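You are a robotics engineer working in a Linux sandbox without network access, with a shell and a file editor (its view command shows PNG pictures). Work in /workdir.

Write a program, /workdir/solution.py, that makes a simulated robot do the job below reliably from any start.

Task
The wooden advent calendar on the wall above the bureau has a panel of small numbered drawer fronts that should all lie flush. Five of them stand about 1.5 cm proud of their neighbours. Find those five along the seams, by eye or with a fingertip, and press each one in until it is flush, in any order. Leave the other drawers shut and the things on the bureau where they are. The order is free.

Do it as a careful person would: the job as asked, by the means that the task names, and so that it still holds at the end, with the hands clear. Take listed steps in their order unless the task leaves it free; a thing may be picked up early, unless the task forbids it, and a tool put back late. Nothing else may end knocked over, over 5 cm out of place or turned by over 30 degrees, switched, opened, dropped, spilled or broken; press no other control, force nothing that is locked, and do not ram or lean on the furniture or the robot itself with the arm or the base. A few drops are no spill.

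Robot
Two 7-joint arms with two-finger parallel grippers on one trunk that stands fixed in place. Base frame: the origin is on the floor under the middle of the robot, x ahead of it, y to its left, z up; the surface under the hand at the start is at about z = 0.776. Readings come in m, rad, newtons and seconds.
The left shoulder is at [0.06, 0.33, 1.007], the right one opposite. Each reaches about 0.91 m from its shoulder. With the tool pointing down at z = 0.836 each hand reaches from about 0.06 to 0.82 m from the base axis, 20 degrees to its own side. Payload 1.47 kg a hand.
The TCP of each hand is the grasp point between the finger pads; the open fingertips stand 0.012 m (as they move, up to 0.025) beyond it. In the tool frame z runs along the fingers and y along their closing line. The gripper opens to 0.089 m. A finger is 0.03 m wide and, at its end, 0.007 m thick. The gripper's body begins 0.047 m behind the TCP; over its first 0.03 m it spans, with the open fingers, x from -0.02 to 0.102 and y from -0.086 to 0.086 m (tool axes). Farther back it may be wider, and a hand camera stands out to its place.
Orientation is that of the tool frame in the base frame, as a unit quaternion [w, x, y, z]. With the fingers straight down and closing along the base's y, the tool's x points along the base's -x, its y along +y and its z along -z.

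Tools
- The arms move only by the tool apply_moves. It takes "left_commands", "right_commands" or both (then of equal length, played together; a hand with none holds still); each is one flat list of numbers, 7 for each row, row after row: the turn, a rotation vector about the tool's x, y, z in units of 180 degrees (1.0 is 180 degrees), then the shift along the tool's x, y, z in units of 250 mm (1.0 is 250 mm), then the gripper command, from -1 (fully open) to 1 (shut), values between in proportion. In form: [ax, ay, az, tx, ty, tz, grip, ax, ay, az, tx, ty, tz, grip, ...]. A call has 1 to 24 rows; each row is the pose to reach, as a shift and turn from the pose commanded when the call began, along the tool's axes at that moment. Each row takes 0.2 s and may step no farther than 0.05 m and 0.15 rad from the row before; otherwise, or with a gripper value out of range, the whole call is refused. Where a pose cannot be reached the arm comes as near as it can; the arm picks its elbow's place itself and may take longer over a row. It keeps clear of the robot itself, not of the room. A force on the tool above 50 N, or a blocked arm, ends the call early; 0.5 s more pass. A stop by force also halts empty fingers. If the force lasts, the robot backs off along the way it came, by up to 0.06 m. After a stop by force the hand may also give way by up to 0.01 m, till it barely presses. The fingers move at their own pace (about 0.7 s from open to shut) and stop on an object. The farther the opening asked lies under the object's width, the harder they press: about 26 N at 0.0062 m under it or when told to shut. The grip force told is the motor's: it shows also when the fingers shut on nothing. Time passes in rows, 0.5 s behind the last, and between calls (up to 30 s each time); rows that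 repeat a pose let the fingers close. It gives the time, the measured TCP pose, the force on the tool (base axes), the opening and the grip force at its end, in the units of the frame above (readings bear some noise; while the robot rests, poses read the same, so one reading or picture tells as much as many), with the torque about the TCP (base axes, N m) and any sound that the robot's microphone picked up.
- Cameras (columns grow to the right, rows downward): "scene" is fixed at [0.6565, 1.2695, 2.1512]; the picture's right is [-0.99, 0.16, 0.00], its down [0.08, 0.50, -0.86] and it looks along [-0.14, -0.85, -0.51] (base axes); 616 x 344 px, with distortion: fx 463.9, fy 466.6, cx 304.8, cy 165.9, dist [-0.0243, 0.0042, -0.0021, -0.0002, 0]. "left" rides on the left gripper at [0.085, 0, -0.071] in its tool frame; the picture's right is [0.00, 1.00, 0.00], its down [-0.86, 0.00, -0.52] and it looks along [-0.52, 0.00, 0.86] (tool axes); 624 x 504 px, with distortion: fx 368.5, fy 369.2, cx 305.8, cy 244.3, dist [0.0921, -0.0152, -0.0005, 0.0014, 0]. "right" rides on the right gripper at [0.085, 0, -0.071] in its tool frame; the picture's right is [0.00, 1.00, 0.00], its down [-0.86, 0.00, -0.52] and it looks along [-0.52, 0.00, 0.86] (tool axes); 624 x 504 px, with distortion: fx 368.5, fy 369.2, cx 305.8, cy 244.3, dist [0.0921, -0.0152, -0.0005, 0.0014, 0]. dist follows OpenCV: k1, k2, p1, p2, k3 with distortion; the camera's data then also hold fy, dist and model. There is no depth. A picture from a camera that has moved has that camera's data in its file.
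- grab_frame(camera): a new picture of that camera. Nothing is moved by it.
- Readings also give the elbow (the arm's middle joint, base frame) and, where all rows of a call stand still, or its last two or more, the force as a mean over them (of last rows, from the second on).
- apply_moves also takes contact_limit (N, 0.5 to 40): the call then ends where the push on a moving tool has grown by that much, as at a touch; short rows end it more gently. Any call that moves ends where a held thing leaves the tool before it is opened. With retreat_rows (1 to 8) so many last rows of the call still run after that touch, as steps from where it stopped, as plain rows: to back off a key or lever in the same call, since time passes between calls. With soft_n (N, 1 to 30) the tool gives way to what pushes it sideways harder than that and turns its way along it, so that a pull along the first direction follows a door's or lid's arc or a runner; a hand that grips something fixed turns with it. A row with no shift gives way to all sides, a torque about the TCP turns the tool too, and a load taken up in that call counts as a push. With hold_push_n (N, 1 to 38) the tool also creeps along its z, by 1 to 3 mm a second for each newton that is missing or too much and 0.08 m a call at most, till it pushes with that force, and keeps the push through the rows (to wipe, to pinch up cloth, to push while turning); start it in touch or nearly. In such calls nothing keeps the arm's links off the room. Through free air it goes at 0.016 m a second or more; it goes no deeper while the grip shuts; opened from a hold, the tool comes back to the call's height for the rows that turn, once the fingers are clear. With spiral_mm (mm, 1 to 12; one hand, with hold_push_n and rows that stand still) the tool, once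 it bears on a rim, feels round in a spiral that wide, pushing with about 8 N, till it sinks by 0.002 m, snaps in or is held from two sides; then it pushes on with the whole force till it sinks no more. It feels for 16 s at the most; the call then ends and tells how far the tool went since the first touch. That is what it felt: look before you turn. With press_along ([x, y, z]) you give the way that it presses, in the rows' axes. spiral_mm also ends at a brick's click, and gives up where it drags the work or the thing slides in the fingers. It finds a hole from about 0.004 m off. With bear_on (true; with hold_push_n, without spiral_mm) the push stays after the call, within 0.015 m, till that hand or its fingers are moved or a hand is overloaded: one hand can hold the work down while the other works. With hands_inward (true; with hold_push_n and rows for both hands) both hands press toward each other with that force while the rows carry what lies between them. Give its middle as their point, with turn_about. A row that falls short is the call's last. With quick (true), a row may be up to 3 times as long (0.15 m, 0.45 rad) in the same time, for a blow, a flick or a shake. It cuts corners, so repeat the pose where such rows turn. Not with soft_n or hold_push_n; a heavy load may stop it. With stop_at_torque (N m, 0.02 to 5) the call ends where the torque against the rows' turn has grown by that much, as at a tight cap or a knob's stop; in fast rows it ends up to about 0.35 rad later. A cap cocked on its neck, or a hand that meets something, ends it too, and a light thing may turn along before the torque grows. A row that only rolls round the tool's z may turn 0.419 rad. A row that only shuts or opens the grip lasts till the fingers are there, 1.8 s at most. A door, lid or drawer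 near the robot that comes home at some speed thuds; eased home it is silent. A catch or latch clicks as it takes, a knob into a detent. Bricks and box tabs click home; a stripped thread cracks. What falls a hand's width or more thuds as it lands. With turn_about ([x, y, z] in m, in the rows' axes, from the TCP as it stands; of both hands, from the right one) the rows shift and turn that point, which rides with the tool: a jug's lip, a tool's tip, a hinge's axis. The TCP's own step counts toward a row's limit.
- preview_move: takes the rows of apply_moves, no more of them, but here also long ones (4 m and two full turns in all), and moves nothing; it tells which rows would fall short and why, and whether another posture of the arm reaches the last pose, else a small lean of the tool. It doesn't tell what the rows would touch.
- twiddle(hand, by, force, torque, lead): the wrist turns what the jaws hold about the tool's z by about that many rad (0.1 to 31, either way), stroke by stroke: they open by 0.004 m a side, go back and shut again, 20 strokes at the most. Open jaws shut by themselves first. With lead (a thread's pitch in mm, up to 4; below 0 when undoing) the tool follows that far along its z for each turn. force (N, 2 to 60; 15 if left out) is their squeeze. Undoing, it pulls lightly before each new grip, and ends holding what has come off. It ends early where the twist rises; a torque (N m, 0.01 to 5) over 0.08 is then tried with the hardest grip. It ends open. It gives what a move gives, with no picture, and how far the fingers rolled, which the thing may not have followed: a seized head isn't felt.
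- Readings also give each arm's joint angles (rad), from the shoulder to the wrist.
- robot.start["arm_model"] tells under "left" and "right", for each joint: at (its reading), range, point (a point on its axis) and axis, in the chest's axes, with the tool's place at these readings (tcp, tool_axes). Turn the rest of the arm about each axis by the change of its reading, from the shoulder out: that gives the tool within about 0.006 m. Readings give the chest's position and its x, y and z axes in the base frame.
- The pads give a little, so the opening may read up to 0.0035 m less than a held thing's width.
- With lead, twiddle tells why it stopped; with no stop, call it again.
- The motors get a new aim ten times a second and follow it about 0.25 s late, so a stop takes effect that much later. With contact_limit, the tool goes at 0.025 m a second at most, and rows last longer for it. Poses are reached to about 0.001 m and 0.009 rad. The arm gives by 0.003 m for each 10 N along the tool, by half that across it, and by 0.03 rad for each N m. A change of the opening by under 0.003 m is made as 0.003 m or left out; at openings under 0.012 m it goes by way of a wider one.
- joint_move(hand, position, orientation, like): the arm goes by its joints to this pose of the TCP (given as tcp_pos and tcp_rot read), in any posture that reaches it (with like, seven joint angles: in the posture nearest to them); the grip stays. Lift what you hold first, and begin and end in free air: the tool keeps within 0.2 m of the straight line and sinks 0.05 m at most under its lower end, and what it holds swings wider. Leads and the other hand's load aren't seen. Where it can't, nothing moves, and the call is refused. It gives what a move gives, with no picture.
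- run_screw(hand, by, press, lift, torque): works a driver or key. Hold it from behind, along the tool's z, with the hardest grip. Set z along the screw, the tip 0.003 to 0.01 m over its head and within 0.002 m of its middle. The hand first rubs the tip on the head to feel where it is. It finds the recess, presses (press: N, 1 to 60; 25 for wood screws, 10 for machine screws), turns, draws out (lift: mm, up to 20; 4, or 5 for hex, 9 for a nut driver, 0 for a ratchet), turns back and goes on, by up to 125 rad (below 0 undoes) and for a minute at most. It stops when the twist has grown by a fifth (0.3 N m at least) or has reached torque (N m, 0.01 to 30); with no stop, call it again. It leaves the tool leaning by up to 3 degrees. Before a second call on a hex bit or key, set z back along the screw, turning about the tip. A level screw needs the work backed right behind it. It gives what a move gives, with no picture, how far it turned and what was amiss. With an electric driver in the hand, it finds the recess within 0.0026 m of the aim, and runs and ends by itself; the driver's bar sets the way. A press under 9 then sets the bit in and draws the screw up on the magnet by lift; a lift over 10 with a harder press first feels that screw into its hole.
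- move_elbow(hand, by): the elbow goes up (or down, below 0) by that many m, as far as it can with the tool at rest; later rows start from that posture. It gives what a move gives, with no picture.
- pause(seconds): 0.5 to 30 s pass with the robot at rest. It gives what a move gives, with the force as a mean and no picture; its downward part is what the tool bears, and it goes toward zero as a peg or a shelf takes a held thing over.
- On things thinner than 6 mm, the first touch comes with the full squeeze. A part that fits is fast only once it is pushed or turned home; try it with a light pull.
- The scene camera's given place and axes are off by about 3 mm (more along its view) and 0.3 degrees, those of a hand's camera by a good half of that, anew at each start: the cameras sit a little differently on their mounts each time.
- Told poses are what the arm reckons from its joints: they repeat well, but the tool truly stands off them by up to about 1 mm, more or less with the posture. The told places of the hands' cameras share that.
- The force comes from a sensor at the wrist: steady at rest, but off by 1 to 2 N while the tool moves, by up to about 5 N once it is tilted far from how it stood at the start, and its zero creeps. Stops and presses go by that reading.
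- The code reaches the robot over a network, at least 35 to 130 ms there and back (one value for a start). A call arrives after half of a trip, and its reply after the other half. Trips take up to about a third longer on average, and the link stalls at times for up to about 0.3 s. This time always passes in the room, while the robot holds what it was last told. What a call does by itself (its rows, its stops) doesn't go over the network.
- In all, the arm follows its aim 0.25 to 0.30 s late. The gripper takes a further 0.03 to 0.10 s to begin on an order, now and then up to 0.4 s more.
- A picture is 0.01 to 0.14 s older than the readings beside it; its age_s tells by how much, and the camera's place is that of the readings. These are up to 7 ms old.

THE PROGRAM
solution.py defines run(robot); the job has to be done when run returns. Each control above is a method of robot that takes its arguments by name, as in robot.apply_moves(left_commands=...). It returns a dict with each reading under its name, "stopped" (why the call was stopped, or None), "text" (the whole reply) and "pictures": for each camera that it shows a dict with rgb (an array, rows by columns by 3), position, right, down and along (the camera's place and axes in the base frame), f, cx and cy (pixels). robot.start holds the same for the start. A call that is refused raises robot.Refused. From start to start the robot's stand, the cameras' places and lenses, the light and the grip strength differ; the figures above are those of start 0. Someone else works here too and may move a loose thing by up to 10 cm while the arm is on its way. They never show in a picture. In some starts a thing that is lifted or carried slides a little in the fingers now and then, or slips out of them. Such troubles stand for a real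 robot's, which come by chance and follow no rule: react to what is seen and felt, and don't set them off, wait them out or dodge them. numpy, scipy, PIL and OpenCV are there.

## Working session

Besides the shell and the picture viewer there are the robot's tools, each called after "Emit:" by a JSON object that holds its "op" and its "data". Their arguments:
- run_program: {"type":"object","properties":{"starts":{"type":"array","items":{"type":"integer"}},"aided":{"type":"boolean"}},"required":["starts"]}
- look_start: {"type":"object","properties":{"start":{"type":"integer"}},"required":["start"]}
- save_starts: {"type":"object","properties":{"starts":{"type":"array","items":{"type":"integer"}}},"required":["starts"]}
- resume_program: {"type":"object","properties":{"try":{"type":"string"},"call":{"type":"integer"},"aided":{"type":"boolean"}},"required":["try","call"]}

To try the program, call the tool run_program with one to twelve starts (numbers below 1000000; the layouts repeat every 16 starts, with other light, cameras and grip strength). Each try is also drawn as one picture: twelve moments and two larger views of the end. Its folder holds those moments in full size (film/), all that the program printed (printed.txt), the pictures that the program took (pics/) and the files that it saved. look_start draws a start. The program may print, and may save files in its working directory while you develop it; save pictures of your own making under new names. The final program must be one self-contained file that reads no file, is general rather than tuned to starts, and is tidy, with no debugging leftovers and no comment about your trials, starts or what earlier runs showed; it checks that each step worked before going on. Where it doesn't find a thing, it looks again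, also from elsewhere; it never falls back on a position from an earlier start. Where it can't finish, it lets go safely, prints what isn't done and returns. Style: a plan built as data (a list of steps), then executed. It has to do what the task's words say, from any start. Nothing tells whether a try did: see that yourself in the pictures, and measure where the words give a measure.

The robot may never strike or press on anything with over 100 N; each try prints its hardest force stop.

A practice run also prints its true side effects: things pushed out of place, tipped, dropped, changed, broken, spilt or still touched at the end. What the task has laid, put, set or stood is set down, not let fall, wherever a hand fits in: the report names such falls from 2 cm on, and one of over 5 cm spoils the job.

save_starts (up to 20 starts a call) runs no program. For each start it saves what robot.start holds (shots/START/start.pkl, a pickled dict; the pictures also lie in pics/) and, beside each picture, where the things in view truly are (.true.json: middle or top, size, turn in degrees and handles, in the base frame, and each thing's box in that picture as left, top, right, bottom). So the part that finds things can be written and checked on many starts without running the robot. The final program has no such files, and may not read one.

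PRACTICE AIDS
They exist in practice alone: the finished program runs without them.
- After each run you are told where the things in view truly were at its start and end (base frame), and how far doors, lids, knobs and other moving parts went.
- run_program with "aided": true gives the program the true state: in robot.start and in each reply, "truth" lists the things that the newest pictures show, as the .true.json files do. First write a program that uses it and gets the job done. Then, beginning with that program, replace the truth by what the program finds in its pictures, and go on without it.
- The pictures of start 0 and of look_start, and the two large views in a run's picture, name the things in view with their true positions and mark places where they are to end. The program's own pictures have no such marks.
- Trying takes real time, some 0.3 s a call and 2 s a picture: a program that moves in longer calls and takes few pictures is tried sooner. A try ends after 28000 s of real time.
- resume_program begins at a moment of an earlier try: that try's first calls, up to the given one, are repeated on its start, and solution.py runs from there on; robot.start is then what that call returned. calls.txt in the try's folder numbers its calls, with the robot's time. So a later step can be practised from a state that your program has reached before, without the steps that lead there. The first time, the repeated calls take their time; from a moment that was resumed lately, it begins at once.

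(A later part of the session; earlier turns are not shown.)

View /workdir/pics/all_right.png

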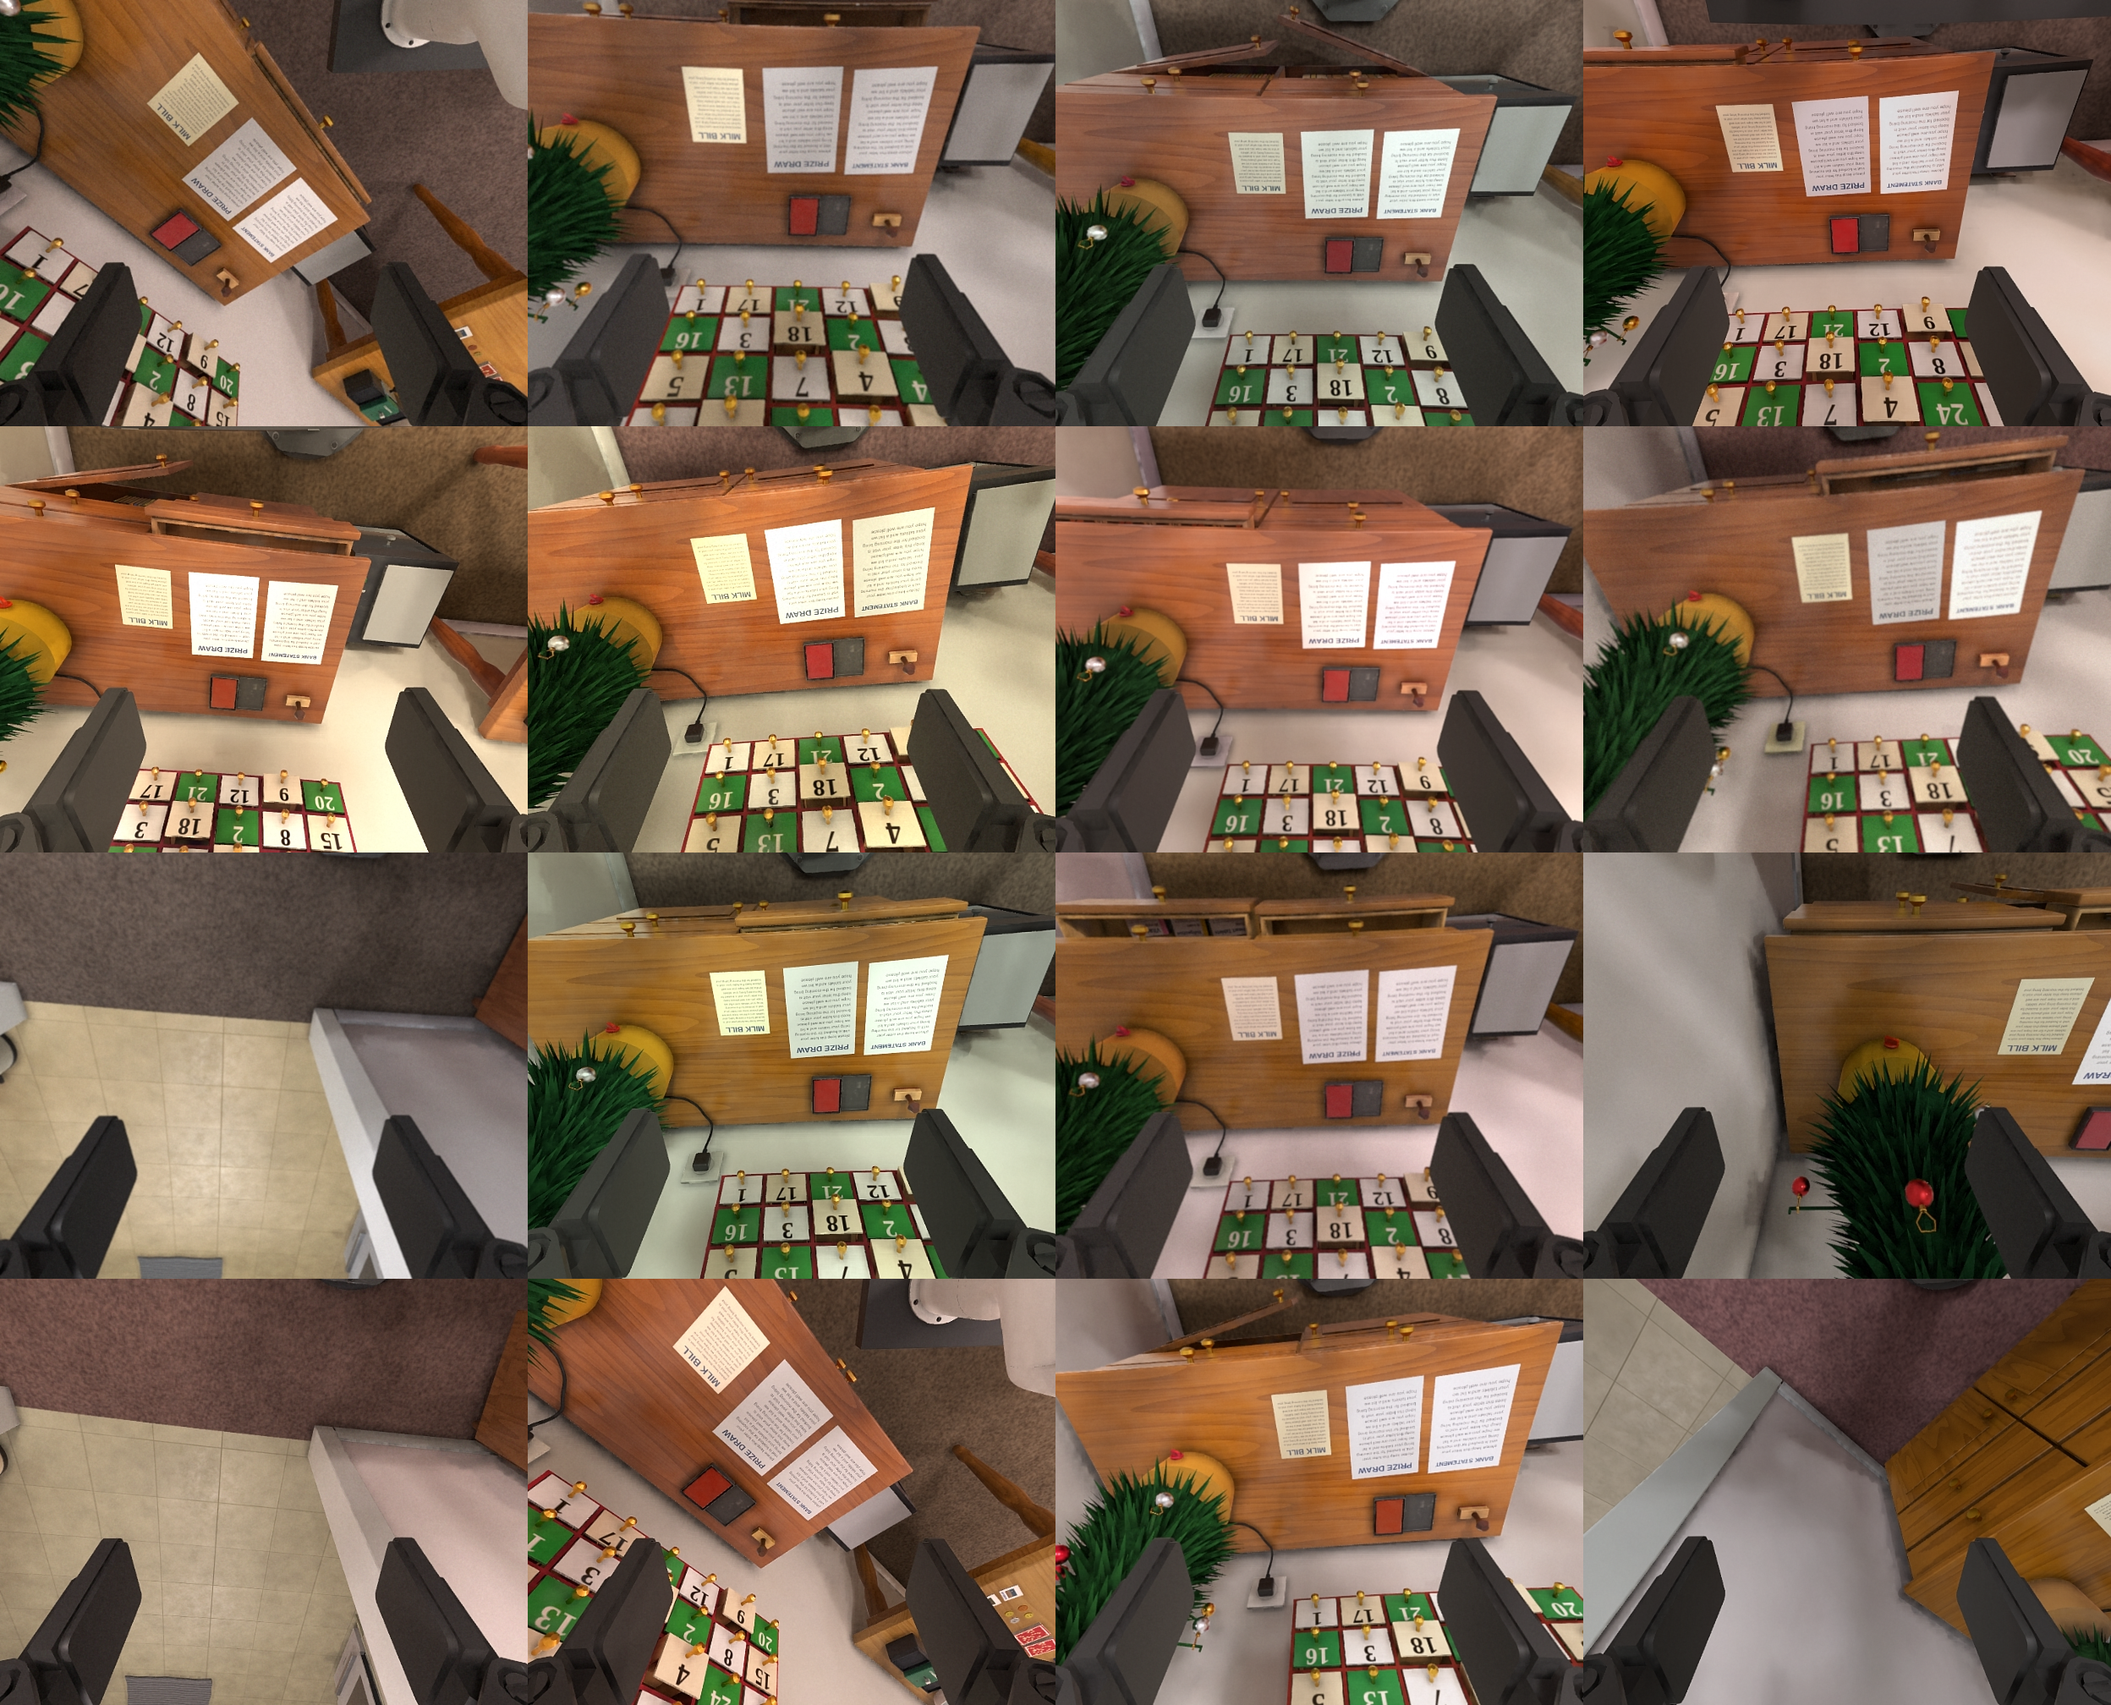

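View /workdir/pics/all_left.png

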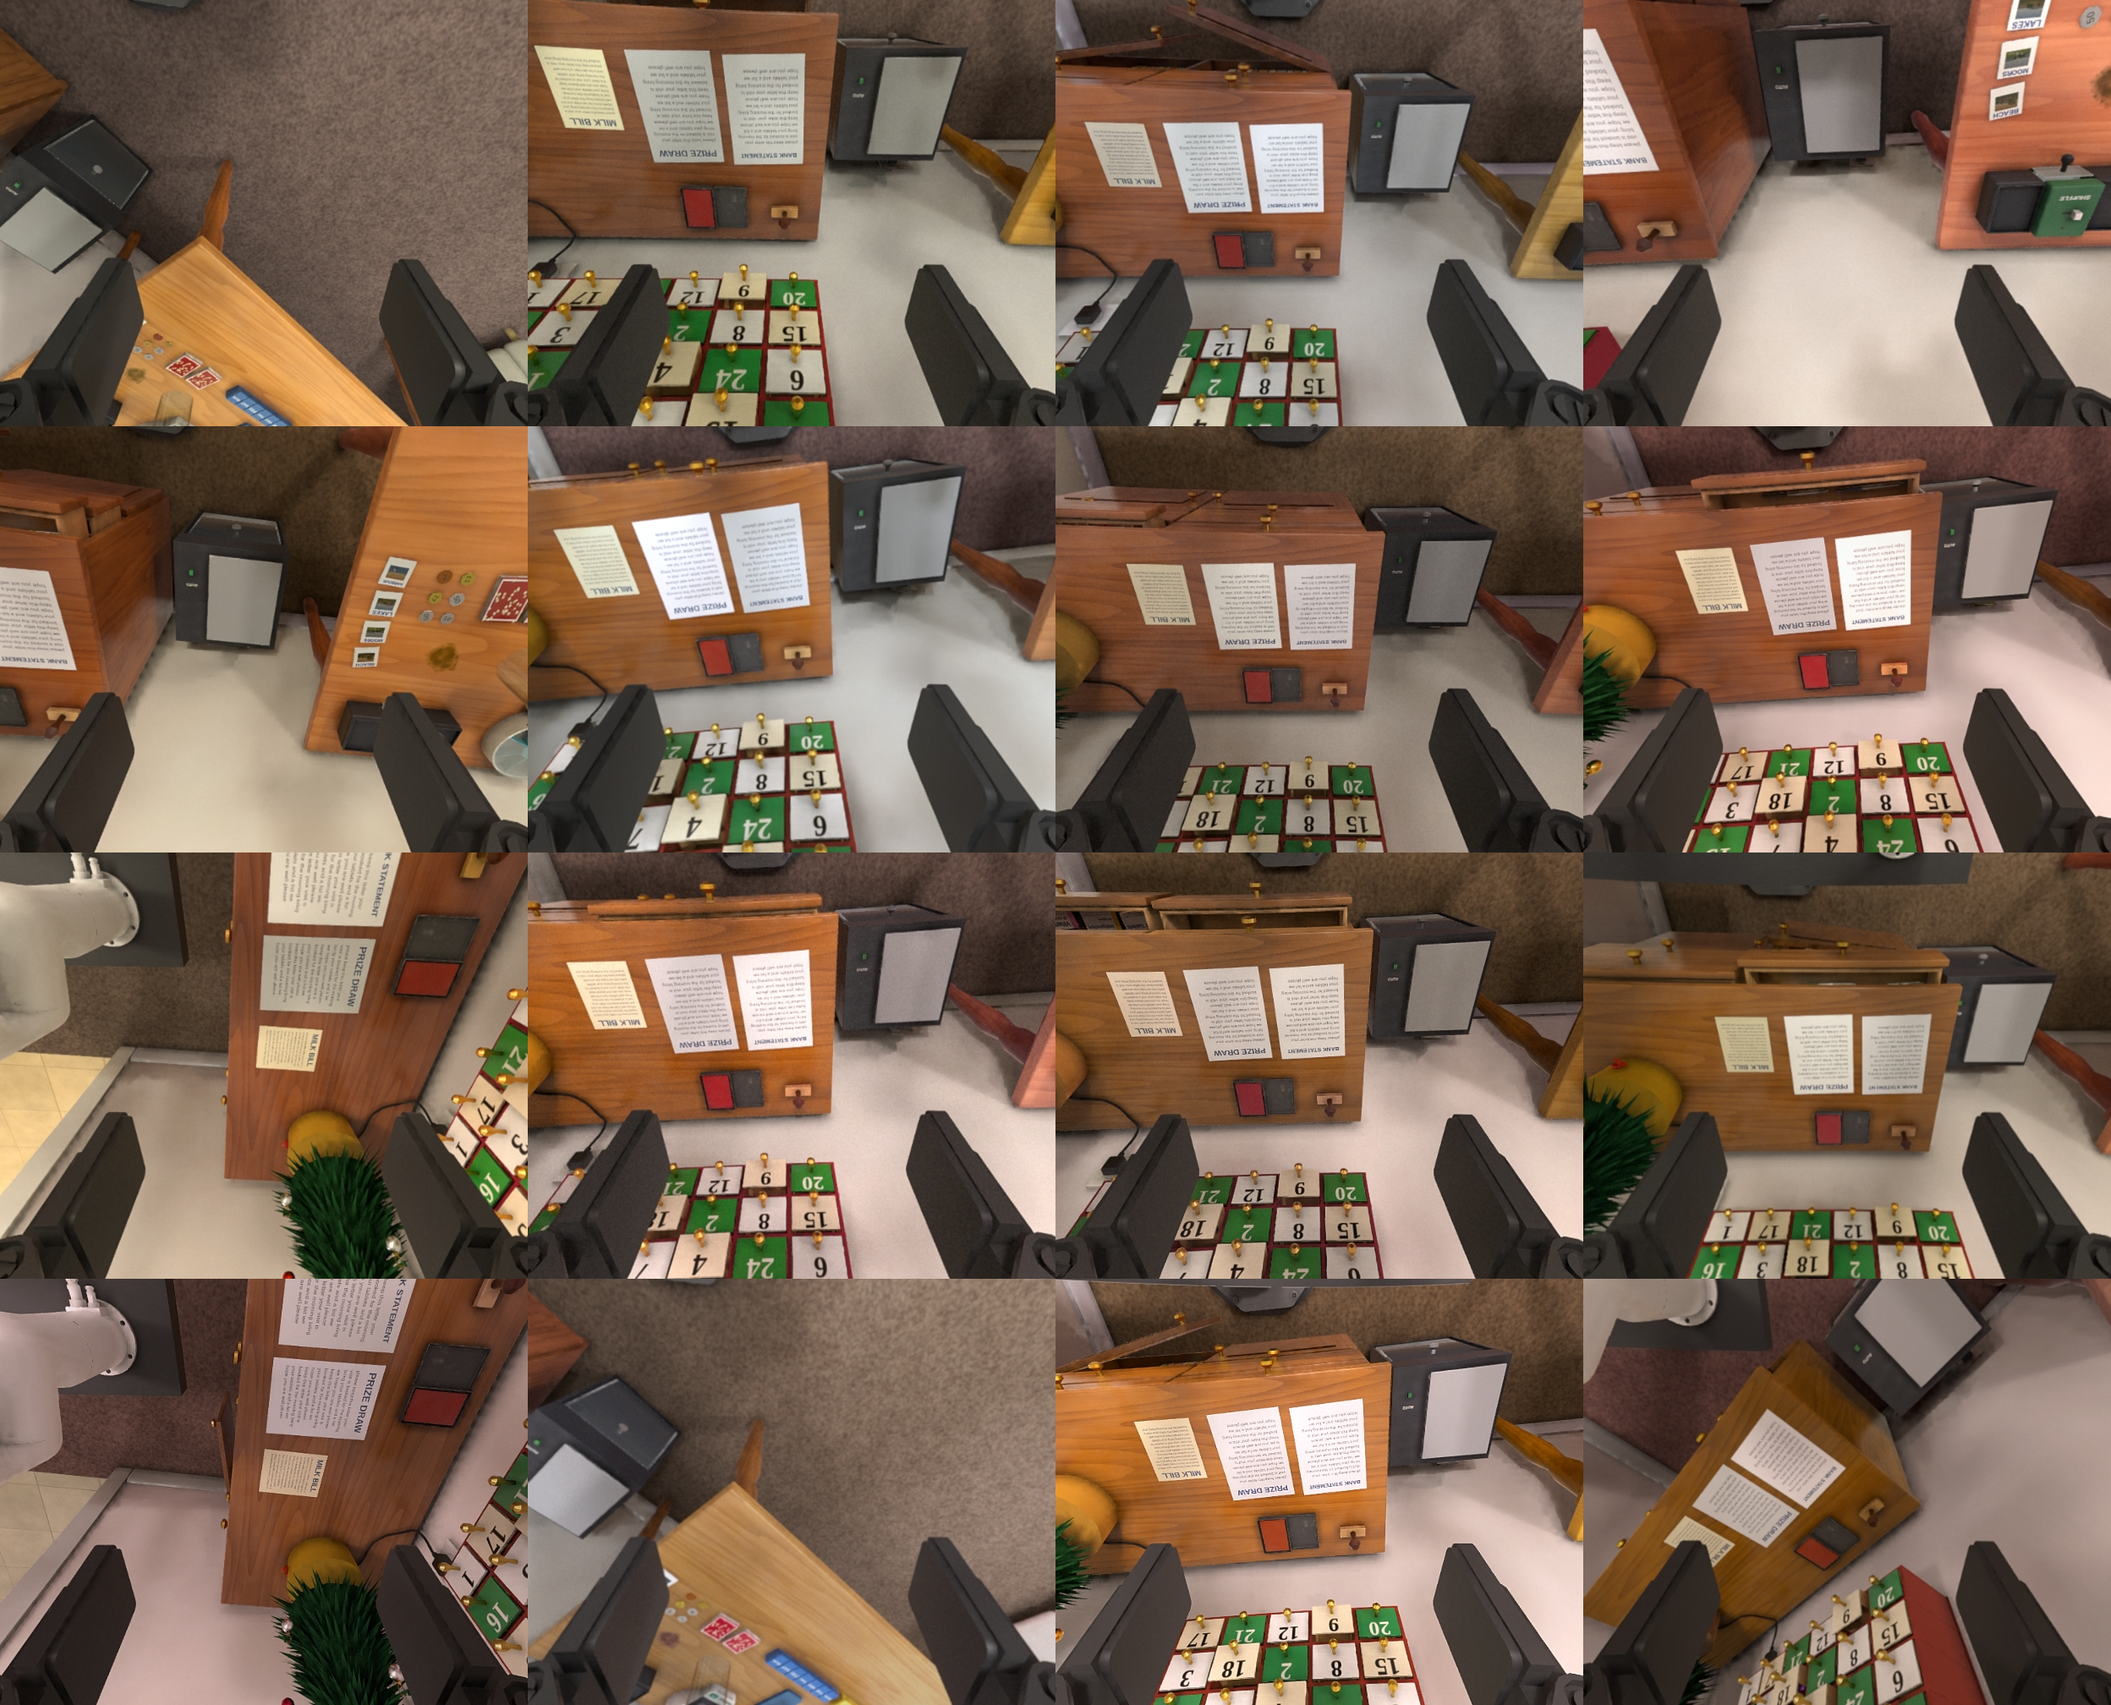

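```bash
cd /workdir; mkdir -p dev; cat > dev/common.py <<'EOF'
import pickle,json,numpy as np
np.set_printoptions(precision=4,suppress=True,linewidth=200)
NUM=[[11,19,22,10,14,23],[6,24,4,7,13,5],[15,8,2,18,3,16],[20,9,12,21,17,1]]
RC={n:(r,c) for r,row in enumerate(NUM) for c,n in enumerate(row)}
def things(i):
    T={}
    for c in ['scene','left','right']:
        for t in json.load(open(f'/workdir/shots/{i}/pics/000_{c}.true.json'))['things']: T[t['name']]=t
    return T
def start(i): return pickle.load(open(f'/workdir/shots/{i}/start.pkl','rb'))
def true_pose(T):
    """centre of the grid of shut drawer body centres, yaw of the inward direction"""
    from scipy.optimize import least_squares
    D=[(RC[int(n.split()[-1])],t) for n,t in T.items() if n.startswith('advent drawer')]
    def res(p):
        n=np.array([np.cos(p[3]),np.sin(p[3]),0]);u=np.array([n[1],-n[0],0])
        return np.concatenate([p[:3]+u*(c-2.5)*.078+np.array([0,0,(1.5-r)*.062])-n*t['now']-t['centre'] for (r,c),t in D])
    t=D[0][1]
    s=least_squares(res,[*t['centre'],np.arctan2(-t['axis'][1],-t['axis'][0])])
    return s.x,np.abs(s.fun).max()
EOF
cd dev; python3 -c "
from common import *
for i in range(16):
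    T=things(i);p,e=true_pose(T);d=start(i)
    n=np.array([np.cos(p[3]),np.sin(p[3]),0]);u=np.array([n[1],-n[0],0]);R=np.array([u,[0,0,1],-n])
    L=lambda x:(R@(np.array(x)-p[:3])).round(3)
    print(i,p,round(e,4),'shL',L([.06,.33,1.007]),'shR',L([.06,-.33,1.007]),'tL',L(d['left_tcp_pos']),'tR',L(d['right_tcp_pos']))
    if i in(0,1,11):
      for k,t in T.items():
        if not k.startswith('advent'): print('    ',k,L(t.get('centre',t.get('top'))),{a:b for a,b in t.items() if a not in('name','centre','box')})
"
cd ..; python3 -c "
from PIL import Image
a=Image.open('shots/3/pics/000_scene.png').crop((280,90,570,344)).resize((1160,1016),Image.LANCZOS);a.save('pics/z.png')"
```

```text
0 [ 0.5422 -0.8289  1.128  -0.8946] 0.0005 shL [-0.349 -0.121  1.206] shR [ 0.064 -0.121  0.691] tL [-0.558  0.102  1.038] tR [0.167 0.205 0.415]
     small bauble [ 0.392 -0.093  0.281] {'size': [0.022, 0.022, 0.044], 'yaw': 99.0, 'tilt': 0, 'foot_top_z': [1.013, 1.057]}
1 [ 0.6385 -0.0991  1.132  -0.0219] 0.0004 shL [-0.416 -0.125  0.588] shR [ 0.243 -0.125  0.573] tL [-0.179  0.206  0.334] tR [0.064 0.206 0.357]
     foil-wrapped chocolate [0.195 0.093 0.007] {'size': [0.028, 0.028, 0.017], 'yaw': -1.0, 'tilt': 0, 'foot_top_z': [1.216, 1.233]}
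2 [ 0.7527 -0.0701  1.136  -0.0034] 0.0004 shL [-0.398 -0.129  0.694] shR [ 0.262 -0.129  0.692] tL [-0.192  0.207  0.459] tR [0.079 0.206 0.469]
3 [ 0.6366 -0.2     1.136   0.0413] 0.0006 shL [-0.553 -0.129  0.554] shR [ 0.106 -0.129  0.582] tL [-0.542  0.093  0.288] tR [0.007 0.206 0.407]
4 [ 0.7684 -0.2738  1.127  -0.1158] 0.0003 shL [-0.518 -0.12   0.773] shR [ 0.138 -0.12   0.697] tL [-0.549  0.103  0.508] tR [-0.024  0.206  0.517]
5 [ 0.6928 -0.0324  1.132   0.1012] 0.0007 shL [-0.424 -0.125  0.593] shR [ 0.232 -0.125  0.66 ] tL [-0.19   0.206  0.378] tR [0.057 0.206 0.408]
6 [ 0.7875 -0.0281  1.132  -0.0049] 0.0003 shL [-0.355 -0.125  0.729] shR [ 0.305 -0.125  0.726] tL [-0.124  0.206  0.484] tR [0.075 0.206 0.483]
7 [0.715  0.1072 1.133  0.077 ] 0.0004 shL [-0.273 -0.126  0.636] shR [ 0.386 -0.126  0.687] tL [-0.084  0.206  0.431] tR [0.155 0.207 0.417]
8 [0.1607 0.987  1.137  1.4938] 0.0005 shL [-0.05  -0.13   0.663] shR [ 0.001 -0.13   1.321] tL [-0.066  0.206  0.37 ] tR [0.267 0.092 1.3  ]
9 [ 0.718  -0.0311  1.13    0.0513] 0.0003 shL [-0.394 -0.123  0.639] shR [ 0.265 -0.123  0.672] tL [-0.171  0.205  0.412] tR [0.097 0.206 0.441]
10 [ 0.744  -0.0401  1.134   0.0337] 0.0006 shL [-0.393 -0.127  0.671] shR [ 0.267 -0.127  0.693] tL [-0.157  0.207  0.436] tR [0.067 0.206 0.45 ]
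11 [ 0.7577  0.2139  1.14   -0.0034] 0.0004 shL [-0.114 -0.133  0.698] shR [ 0.546 -0.133  0.696] tL [-0.02   0.207  0.539] tR [0.545 0.09  0.428]
     small bauble [ 0.353 -0.003  0.123] {'size': [0.022, 0.022, 0.044], 'yaw': 70.0, 'tilt': 0, 'foot_top_z': [1.115, 1.16]}
     christmas tree boughs [ 0.459 -0.071  0.161] {'moves': 'turns', 'axis': [0.0, 0.0, 1.0], 'pivot': [0.595, -0.245, 0.888], 'now': 0.0, 'shut_open': [0.0, 360.0]}
     framed picture [0.691 0.488 0.43 ] {'size': [0.46, 0.018, 0.36], 'yaw': 180.0, 'tilt': 0, 'foot_top_z': [1.448, 1.808]}
     christmas tree dial [ 0.46  -0.31   0.258] {'handles': [[0.493, -0.245, 0.83]], 'moves': 'turns', 'axis': [1.0, 0.0, 0.0], 'pivot': [0.505, -0.245, 0.83], 'now': 0.0, 'shut_open': [0.0, 100.0]}
12 [0.1645 1.0053 1.129  1.4513] 0.0005 shL [-0.023 -0.122  0.683] shR [ 0.055 -0.122  1.338] tL [-0.052  0.207  0.391] tR [0.32  0.101 1.306]
13 [ 0.4838 -0.8117  1.14   -0.8605] 0.0005 shL [-0.423 -0.133  1.142] shR [ 0.007 -0.133  0.642] tL [-0.626  0.089  0.968] tR [0.119 0.206 0.37 ]
14 [0.7224 0.1141 1.132  0.0901] 0.0004 shL [-0.275 -0.125  0.64 ] shR [ 0.383 -0.125  0.7  ] tL [-0.121  0.206  0.458] tR [0.164 0.206 0.431]
15 [0.6622 0.5821 1.122  0.8355] 0.0005 shL [-0.278 -0.115  0.591] shR [ 0.165 -0.115  1.08 ] tL [-0.396  0.206  0.323] tR [0.363 0.108 0.901]
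```

View /workdir/pics/z.png

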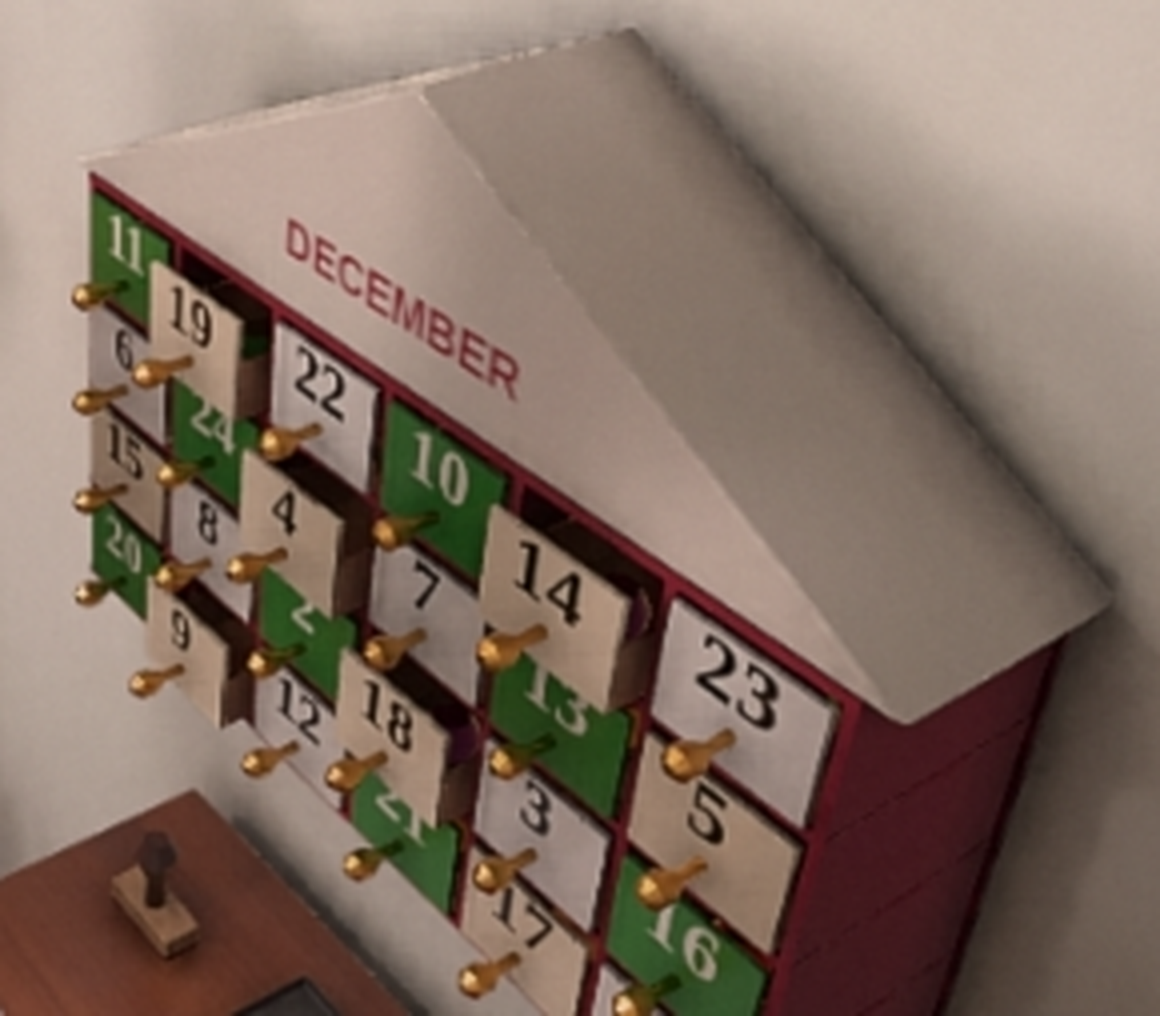

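Emit:
{"op": "save_starts", "data": {"starts": [16,17,18,19,20,21,22,23,24,25,26,27,28,29,30,31,32,33,34,35]}}

```text
shots/16: start.pkl, pics/000_scene.true.json, pics/000_right.true.json, pics/000_left.true.json
shots/17: start.pkl, pics/000_scene.true.json, pics/000_right.true.json, pics/000_left.true.json
shots/18: start.pkl, pics/000_scene.true.json, pics/000_right.true.json, pics/000_left.true.json
shots/19: start.pkl, pics/000_scene.true.json, pics/000_right.true.json, pics/000_left.true.json
shots/20: start.pkl, pics/000_scene.true.json, pics/000_right.true.json, pics/000_left.true.json
shots/21: start.pkl, pics/000_scene.true.json, pics/000_right.true.json, pics/000_left.true.json
shots/22: start.pkl, pics/000_scene.true.json, pics/000_right.true.json, pics/000_left.true.json
shots/23: start.pkl, pics/000_scene.true.json, pics/000_right.true.json, pics/000_left.true.json
shots/24: start.pkl, pics/000_scene.true.json, pics/000_right.true.json, pics/000_left.true.json
shots/25: start.pkl, pics/000_scene.true.json, pics/000_right.true.json, pics/000_left.true.json
shots/26: start.pkl, pics/000_scene.true.json, pics/000_right.true.json, pics/000_left.true.json
shots/27: start.pkl, pics/000_scene.true.json, pics/000_right.true.json, pics/000_left.true.json
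shots/28: start.pkl, pics/000_scene.true.json, pics/000_right.true.json, pics/000_left.true.json
shots/29: start.pkl, pics/000_scene.true.json, pics/000_right.true.json, pics/000_left.true.json
shots/30: start.pkl, pics/000_scene.true.json, pics/000_right.true.json, pics/000_left.true.json
shots/31: start.pkl, pics/000_scene.true.json, pics/000_right.true.json, pics/000_left.true.json
shots/32: start.pkl, pics/000_scene.true.json, pics/000_right.true.json, pics/000_left.true.json
shots/33: start.pkl, pics/000_scene.true.json, pics/000_right.true.json, pics/000_left.true.json
shots/34: start.pkl, pics/000_scene.true.json, pics/000_right.true.json, pics/000_left.true.json
shots/35: start.pkl, pics/000_scene.true.json, pics/000_right.true.json, pics/000_left.true.json
```

Emit:
{"op": "save_starts", "data": {"starts": [36,37,38,39,40,41,42,43,44,45,46,47,48,56,60,61,63,64,72,76]}}

```text
shots/36: start.pkl, pics/000_scene.true.json, pics/000_right.true.json, pics/000_left.true.json
shots/37: start.pkl, pics/000_scene.true.json, pics/000_right.true.json, pics/000_left.true.json
shots/38: start.pkl, pics/000_scene.true.json, pics/000_right.true.json, pics/000_left.true.json
shots/39: start.pkl, pics/000_scene.true.json, pics/000_right.true.json, pics/000_left.true.json
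shots/40: start.pkl, pics/000_scene.true.json, pics/000_right.true.json, pics/000_left.true.json
shots/41: start.pkl, pics/000_scene.true.json, pics/000_right.true.json, pics/000_left.true.json
shots/42: start.pkl, pics/000_scene.true.json, pics/000_right.true.json, pics/000_left.true.json
shots/43: start.pkl, pics/000_scene.true.json, pics/000_right.true.json, pics/000_left.true.json
shots/44: start.pkl, pics/000_scene.true.json, pics/000_right.true.json, pics/000_left.true.json
shots/45: start.pkl, pics/000_scene.true.json, pics/000_right.true.json, pics/000_left.true.json
shots/46: start.pkl, pics/000_scene.true.json, pics/000_right.true.json, pics/000_left.true.json
shots/47: start.pkl, pics/000_scene.true.json, pics/000_right.true.json, pics/000_left.true.json
shots/48: start.pkl, pics/000_scene.true.json, pics/000_right.true.json, pics/000_left.true.json
shots/56: start.pkl, pics/000_scene.true.json, pics/000_right.true.json, pics/000_left.true.json
shots/60: start.pkl, pics/000_scene.true.json, pics/000_right.true.json, pics/000_left.true.json
shots/61: start.pkl, pics/000_scene.true.json, pics/000_right.true.json, pics/000_left.true.json
shots/63: start.pkl, pics/000_scene.true.json, pics/000_right.true.json, pics/000_left.true.json
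shots/64: start.pkl, pics/000_scene.true.json, pics/000_right.true.json, pics/000_left.true.json
shots/72: start.pkl, pics/000_scene.true.json, pics/000_right.true.json, pics/000_left.true.json
shots/76: start.pkl, pics/000_scene.true.json, pics/000_right.true.json, pics/000_left.true.json
```

```bash
cd /workdir/dev; python3 -c "
from common import *
import os
from PIL import Image
S=sorted(int(s) for s in os.listdir('../shots'))
for i in sorted(S,key=lambda i:(i%16,i)):
    T=things(i);p,e=true_pose(T);d=start(i);c=d['pictures']['scene']
    print(i,p.round(3),c['position'].round(2),c['f'],c['rgb'].shape[:2],d['pictures']['left']['f'],sorted(int(n.split()[-1]) for n,t in T.items() if n.startswith('advent') and t['now']>0.001), set(t['now'] for n,t in T.items() if n.startswith('advent')))
S=[s for s in S if s>15]
M=Image.new('RGB',(400*5,224*8))
for k,i in enumerate(S): M.paste(Image.open(f'../shots/{i}/pics/000_scene.png').resize((400,224),Image.LANCZOS),(k%5*400,k//5*224))
M.save('../pics/z.png')
"
```

```text
0 [ 0.542 -0.829  1.128 -0.895] [0.66 1.27 2.15] 463.9 (344, 616) 368.5 [4, 9, 14, 18, 19] {0.015, 0.0}
16 [ 0.542 -0.829  1.128 -0.895] [-0.29 -0.65  2.03] 433.7 (344, 616) 368.5 [4, 9, 14, 18, 19] {0.015, 0.0}
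32 [ 0.542 -0.829  1.128 -0.895] [0.63 0.31 2.1 ] 463.9 (344, 616) 368.5 [4, 9, 14, 18, 19] {0.015, 0.0}
48 [ 0.542 -0.829  1.128 -0.895] [0.63 0.32 2.09] 463.9 (344, 616) 368.5 [4, 9, 14, 18, 19] {0.015, 0.0}
64 [ 0.542 -0.829  1.128 -0.895] [0.74 1.25 2.16] 463.9 (344, 616) 368.5 [4, 9, 14, 18, 19] {0.015, 0.0}
1 [ 0.639 -0.099  1.132 -0.022] [ 0.19 -0.54  1.77] 463.9 (344, 616) 368.5 [4, 9, 14, 18, 19] {0.015, 0.0}
17 [ 0.638 -0.099  1.132 -0.022] [ 0.19 -0.58  1.74] 463.9 (344, 616) 368.5 [4, 9, 14, 18, 19] {0.015, 0.0}
33 [ 0.639 -0.099  1.132 -0.022] [ 0.09 -0.53  1.7 ] 463.9 (344, 616) 368.5 [4, 9, 14, 18, 19] {0.015, 0.0}
2 [ 0.753 -0.07   1.136 -0.003] [0.23 0.35 1.88] 463.9 (344, 616) 368.5 [4, 9, 14, 18, 19] {0.015}
18 [ 0.753 -0.07   1.136 -0.003] [ 0.29 -0.58  1.77] 463.9 (344, 616) 368.5 [4, 9, 14, 18, 19] {0.015}
34 [ 0.753 -0.07   1.136 -0.003] [ 0.33 -0.54  1.78] 463.9 (344, 616) 368.5 [4, 9, 14, 18, 19] {0.015}
3 [ 0.637 -0.2    1.136  0.041] [ 0.16 -0.71  1.68] 463.9 (344, 616) 368.5 [4, 9, 14, 18, 19] {0.015, 0.0}
19 [ 0.637 -0.2    1.136  0.042] [ 0.07 -0.59  1.78] 463.9 (344, 616) 368.5 [4, 9, 14, 18, 19] {0.015, 0.0}
35 [ 0.637 -0.2    1.136  0.042] [ 0.12 -0.58  1.83] 463.9 (344, 616) 368.5 [4, 9, 14, 18, 19] {0.015, 0.0}
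4 [ 0.768 -0.274  1.127 -0.116] [ 0.15 -0.61  1.81] 463.9 (344, 616) 368.5 [4, 9, 14, 18, 19] {0.015}
20 [ 0.768 -0.274  1.127 -0.116] [ 0.11 -0.42  1.93] 463.9 (344, 616) 368.5 [4, 9, 14, 18, 19] {0.015}
36 [ 0.768 -0.274  1.127 -0.116] [ 0.16 -0.66  1.77] 463.9 (344, 616) 368.5 [4, 9, 14, 18, 19] {0.015}
5 [ 0.693 -0.032  1.132  0.101] [ 0.21 -0.5   1.78] 463.9 (344, 616) 368.5 [4, 9, 14, 18, 19] {0.015, 0.0}
21 [ 0.693 -0.032  1.132  0.101] [ 0.24 -0.5   1.79] 463.9 (344, 616) 368.5 [4, 9, 14, 18, 19] {0.015, 0.0}
37 [ 0.693 -0.032  1.132  0.1  ] [ 0.28 -0.49  1.81] 463.9 (344, 616) 368.5 [4, 9, 14, 18, 19] {0.015, 0.0}
6 [ 0.787 -0.028  1.132 -0.005] [ 0.2  -0.41  1.86] 463.9 (344, 616) 368.5 [4, 9, 14, 18, 19] {0.015}
22 [ 0.787 -0.028  1.132 -0.005] [ 0.26 -0.44  1.86] 463.9 (344, 616) 368.5 [4, 9, 14, 18, 19] {0.015}
38 [ 0.787 -0.028  1.132 -0.005] [0.06 0.54 2.15] 463.9 (344, 616) 368.5 [4, 9, 14, 18, 19] {0.015}
7 [0.715 0.107 1.133 0.077] [0.21 0.53 1.83] 463.9 (344, 616) 368.5 [4, 9, 14, 18, 19] {0.015, 0.0}
23 [0.715 0.107 1.133 0.077] [ 0.22 -0.37  1.86] 463.9 (344, 616) 368.5 [4, 9, 14, 18, 19] {0.015, 0.0}
39 [0.715 0.107 1.133 0.077] [ 0.25 -0.5   1.94] 463.9 (344, 616) 368.5 [4, 9, 14, 18, 19] {0.015}
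8 [0.161 0.987 1.137 1.494] [-0.69  0.21  2.02] 406.9 (344, 616) 368.5 [4, 9, 14, 18, 19] {0.015, 0.0}
24 [0.161 0.987 1.137 1.493] [-0.83  0.31  1.82] 416.5 (344, 616) 368.5 [4, 9, 14, 18, 19] {0.015, 0.0}
40 [0.161 0.987 1.137 1.494] [-0.59  0.3   2.13] 404.8 (344, 616) 368.5 [4, 9, 14, 18, 19] {0.015, 0.0}
56 [0.161 0.987 1.137 1.493] [-0.57  0.13  2.12] 403.4 (344, 616) 368.5 [4, 9, 14, 18, 19] {0.015, 0.0}
72 [0.161 0.987 1.137 1.494] [-0.58  0.16  2.12] 403.2 (344, 616) 368.5 [4, 9, 14, 18, 19] {0.015, 0.0}
9 [ 0.718 -0.031  1.13   0.051] [ 0.18 -0.46  1.8 ] 463.9 (344, 616) 368.5 [4, 9, 14, 18, 19] {0.015, 0.0}
25 [ 0.718 -0.031  1.13   0.055] [ 0.15 -0.49  1.75] 463.9 (344, 616) 368.5 [4, 9, 14, 18, 19] {0.015, 0.0}
41 [ 0.718 -0.031  1.13   0.055] [ 0.18 -0.52  1.75] 463.9 (344, 616) 368.5 [4, 9, 14, 18, 19] {0.015, 0.0}
10 [ 0.744 -0.04   1.134  0.034] [0.18 0.36 1.84] 463.9 (344, 616) 368.5 [4, 9, 14, 18, 19] {0.015}
26 [ 0.744 -0.04   1.134  0.032] [ 0.25 -0.44  1.88] 463.9 (344, 616) 368.5 [4, 9, 14, 18, 19] {0.015, 0.0}
42 [ 0.744 -0.04   1.134  0.034] [ 0.15 -0.39  1.84] 463.9 (344, 616) 368.5 [4, 9, 14, 18, 19] {0.015}
11 [ 0.758  0.214  1.14  -0.003] [0.19 0.57 1.94] 463.9 (344, 616) 368.5 [4, 9, 14, 18, 19] {0.015}
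27 [ 0.758  0.214  1.14  -0.003] [0.19 0.7  1.79] 463.9 (344, 616) 368.5 [4, 9, 14, 18, 19] {0.015}
43 [ 0.758  0.214  1.14  -0.003] [0.19 0.46 2.01] 463.9 (344, 616) 368.5 [4, 9, 14, 18, 19] {0.015}
12 [0.165 1.005 1.129 1.451] [-0.47  0.13  2.2 ] 396.3 (344, 616) 368.5 [4, 9, 14, 18, 19] {0.015, 0.0}
28 [0.165 1.005 1.129 1.451] [-1.39 -0.2   2.2 ] 463.9 (344, 616) 368.5 [4, 9, 14, 18, 19] {0.015, 0.0}
44 [0.165 1.005 1.129 1.451] [-0.53  0.16  2.16] 397.3 (344, 616) 368.5 [4, 9, 14, 18, 19] {0.015, 0.0}
60 [0.165 1.005 1.129 1.451] [-0.9  -0.01  2.25] 463.9 (344, 616) 368.5 [4, 9, 14, 18, 19] {0.015, 0.0}
76 [0.165 1.005 1.129 1.451] [-0.61  0.31  2.11] 399.7 (344, 616) 368.5 [4, 9, 14, 18, 19] {0.015, 0.0}
13 [ 0.484 -0.812  1.14  -0.86 ] [0.62 0.54 1.89] 296.4 (344, 616) 368.5 [4, 9, 14, 18, 19] {0.015, 0.0}
29 [ 0.484 -0.812  1.14  -0.86 ] [0.63 0.91 1.98] 440.5 (344, 616) 368.5 [4, 9, 14, 18, 19] {0.015, 0.0}
45 [ 0.484 -0.812  1.14  -0.86 ] [0.63 0.55 1.86] 303.1 (344, 616) 368.5 [4, 9, 14, 18, 19] {0.015, 0.0}
61 [ 0.484 -0.812  1.14  -0.861] [0.74 1.26 2.14] 463.9 (344, 616) 368.5 [4, 9, 14, 18, 19] {0.015, 0.0}
14 [0.722 0.114 1.132 0.09 ] [0.18 0.68 1.65] 463.9 (344, 616) 368.5 [4, 9, 14, 18, 19] {0.015, 0.0}
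30 [0.722 0.114 1.132 0.09 ] [0.11 0.51 1.77] 463.9 (344, 616) 368.5 [4, 9, 14, 18, 19] {0.015}
46 [0.722 0.114 1.132 0.09 ] [0.12 0.53 1.75] 463.9 (344, 616) 368.5 [4, 9, 14, 18, 19] {0.015}
15 [0.662 0.582 1.122 0.836] [ 0.47 -0.41  2.03] 463.9 (344, 616) 368.5 [4, 9, 14, 18, 19] {0.015, 0.0}
31 [0.662 0.582 1.122 0.836] [ 0.46 -0.49  1.96] 463.9 (344, 616) 368.5 [4, 9, 14, 18, 19] {0.015, 0.0}
47 [0.662 0.582 1.122 0.836] [ 0.55 -0.4   2.03] 463.9 (344, 616) 368.5 [4, 9, 14, 18, 19] {0.015, 0.0}
63 [0.662 0.582 1.122 0.836] [ 0.47 -0.38  2.06] 463.9 (344, 616) 368.5 [4, 9, 14, 18, 19] {0.015, 0.0}
```

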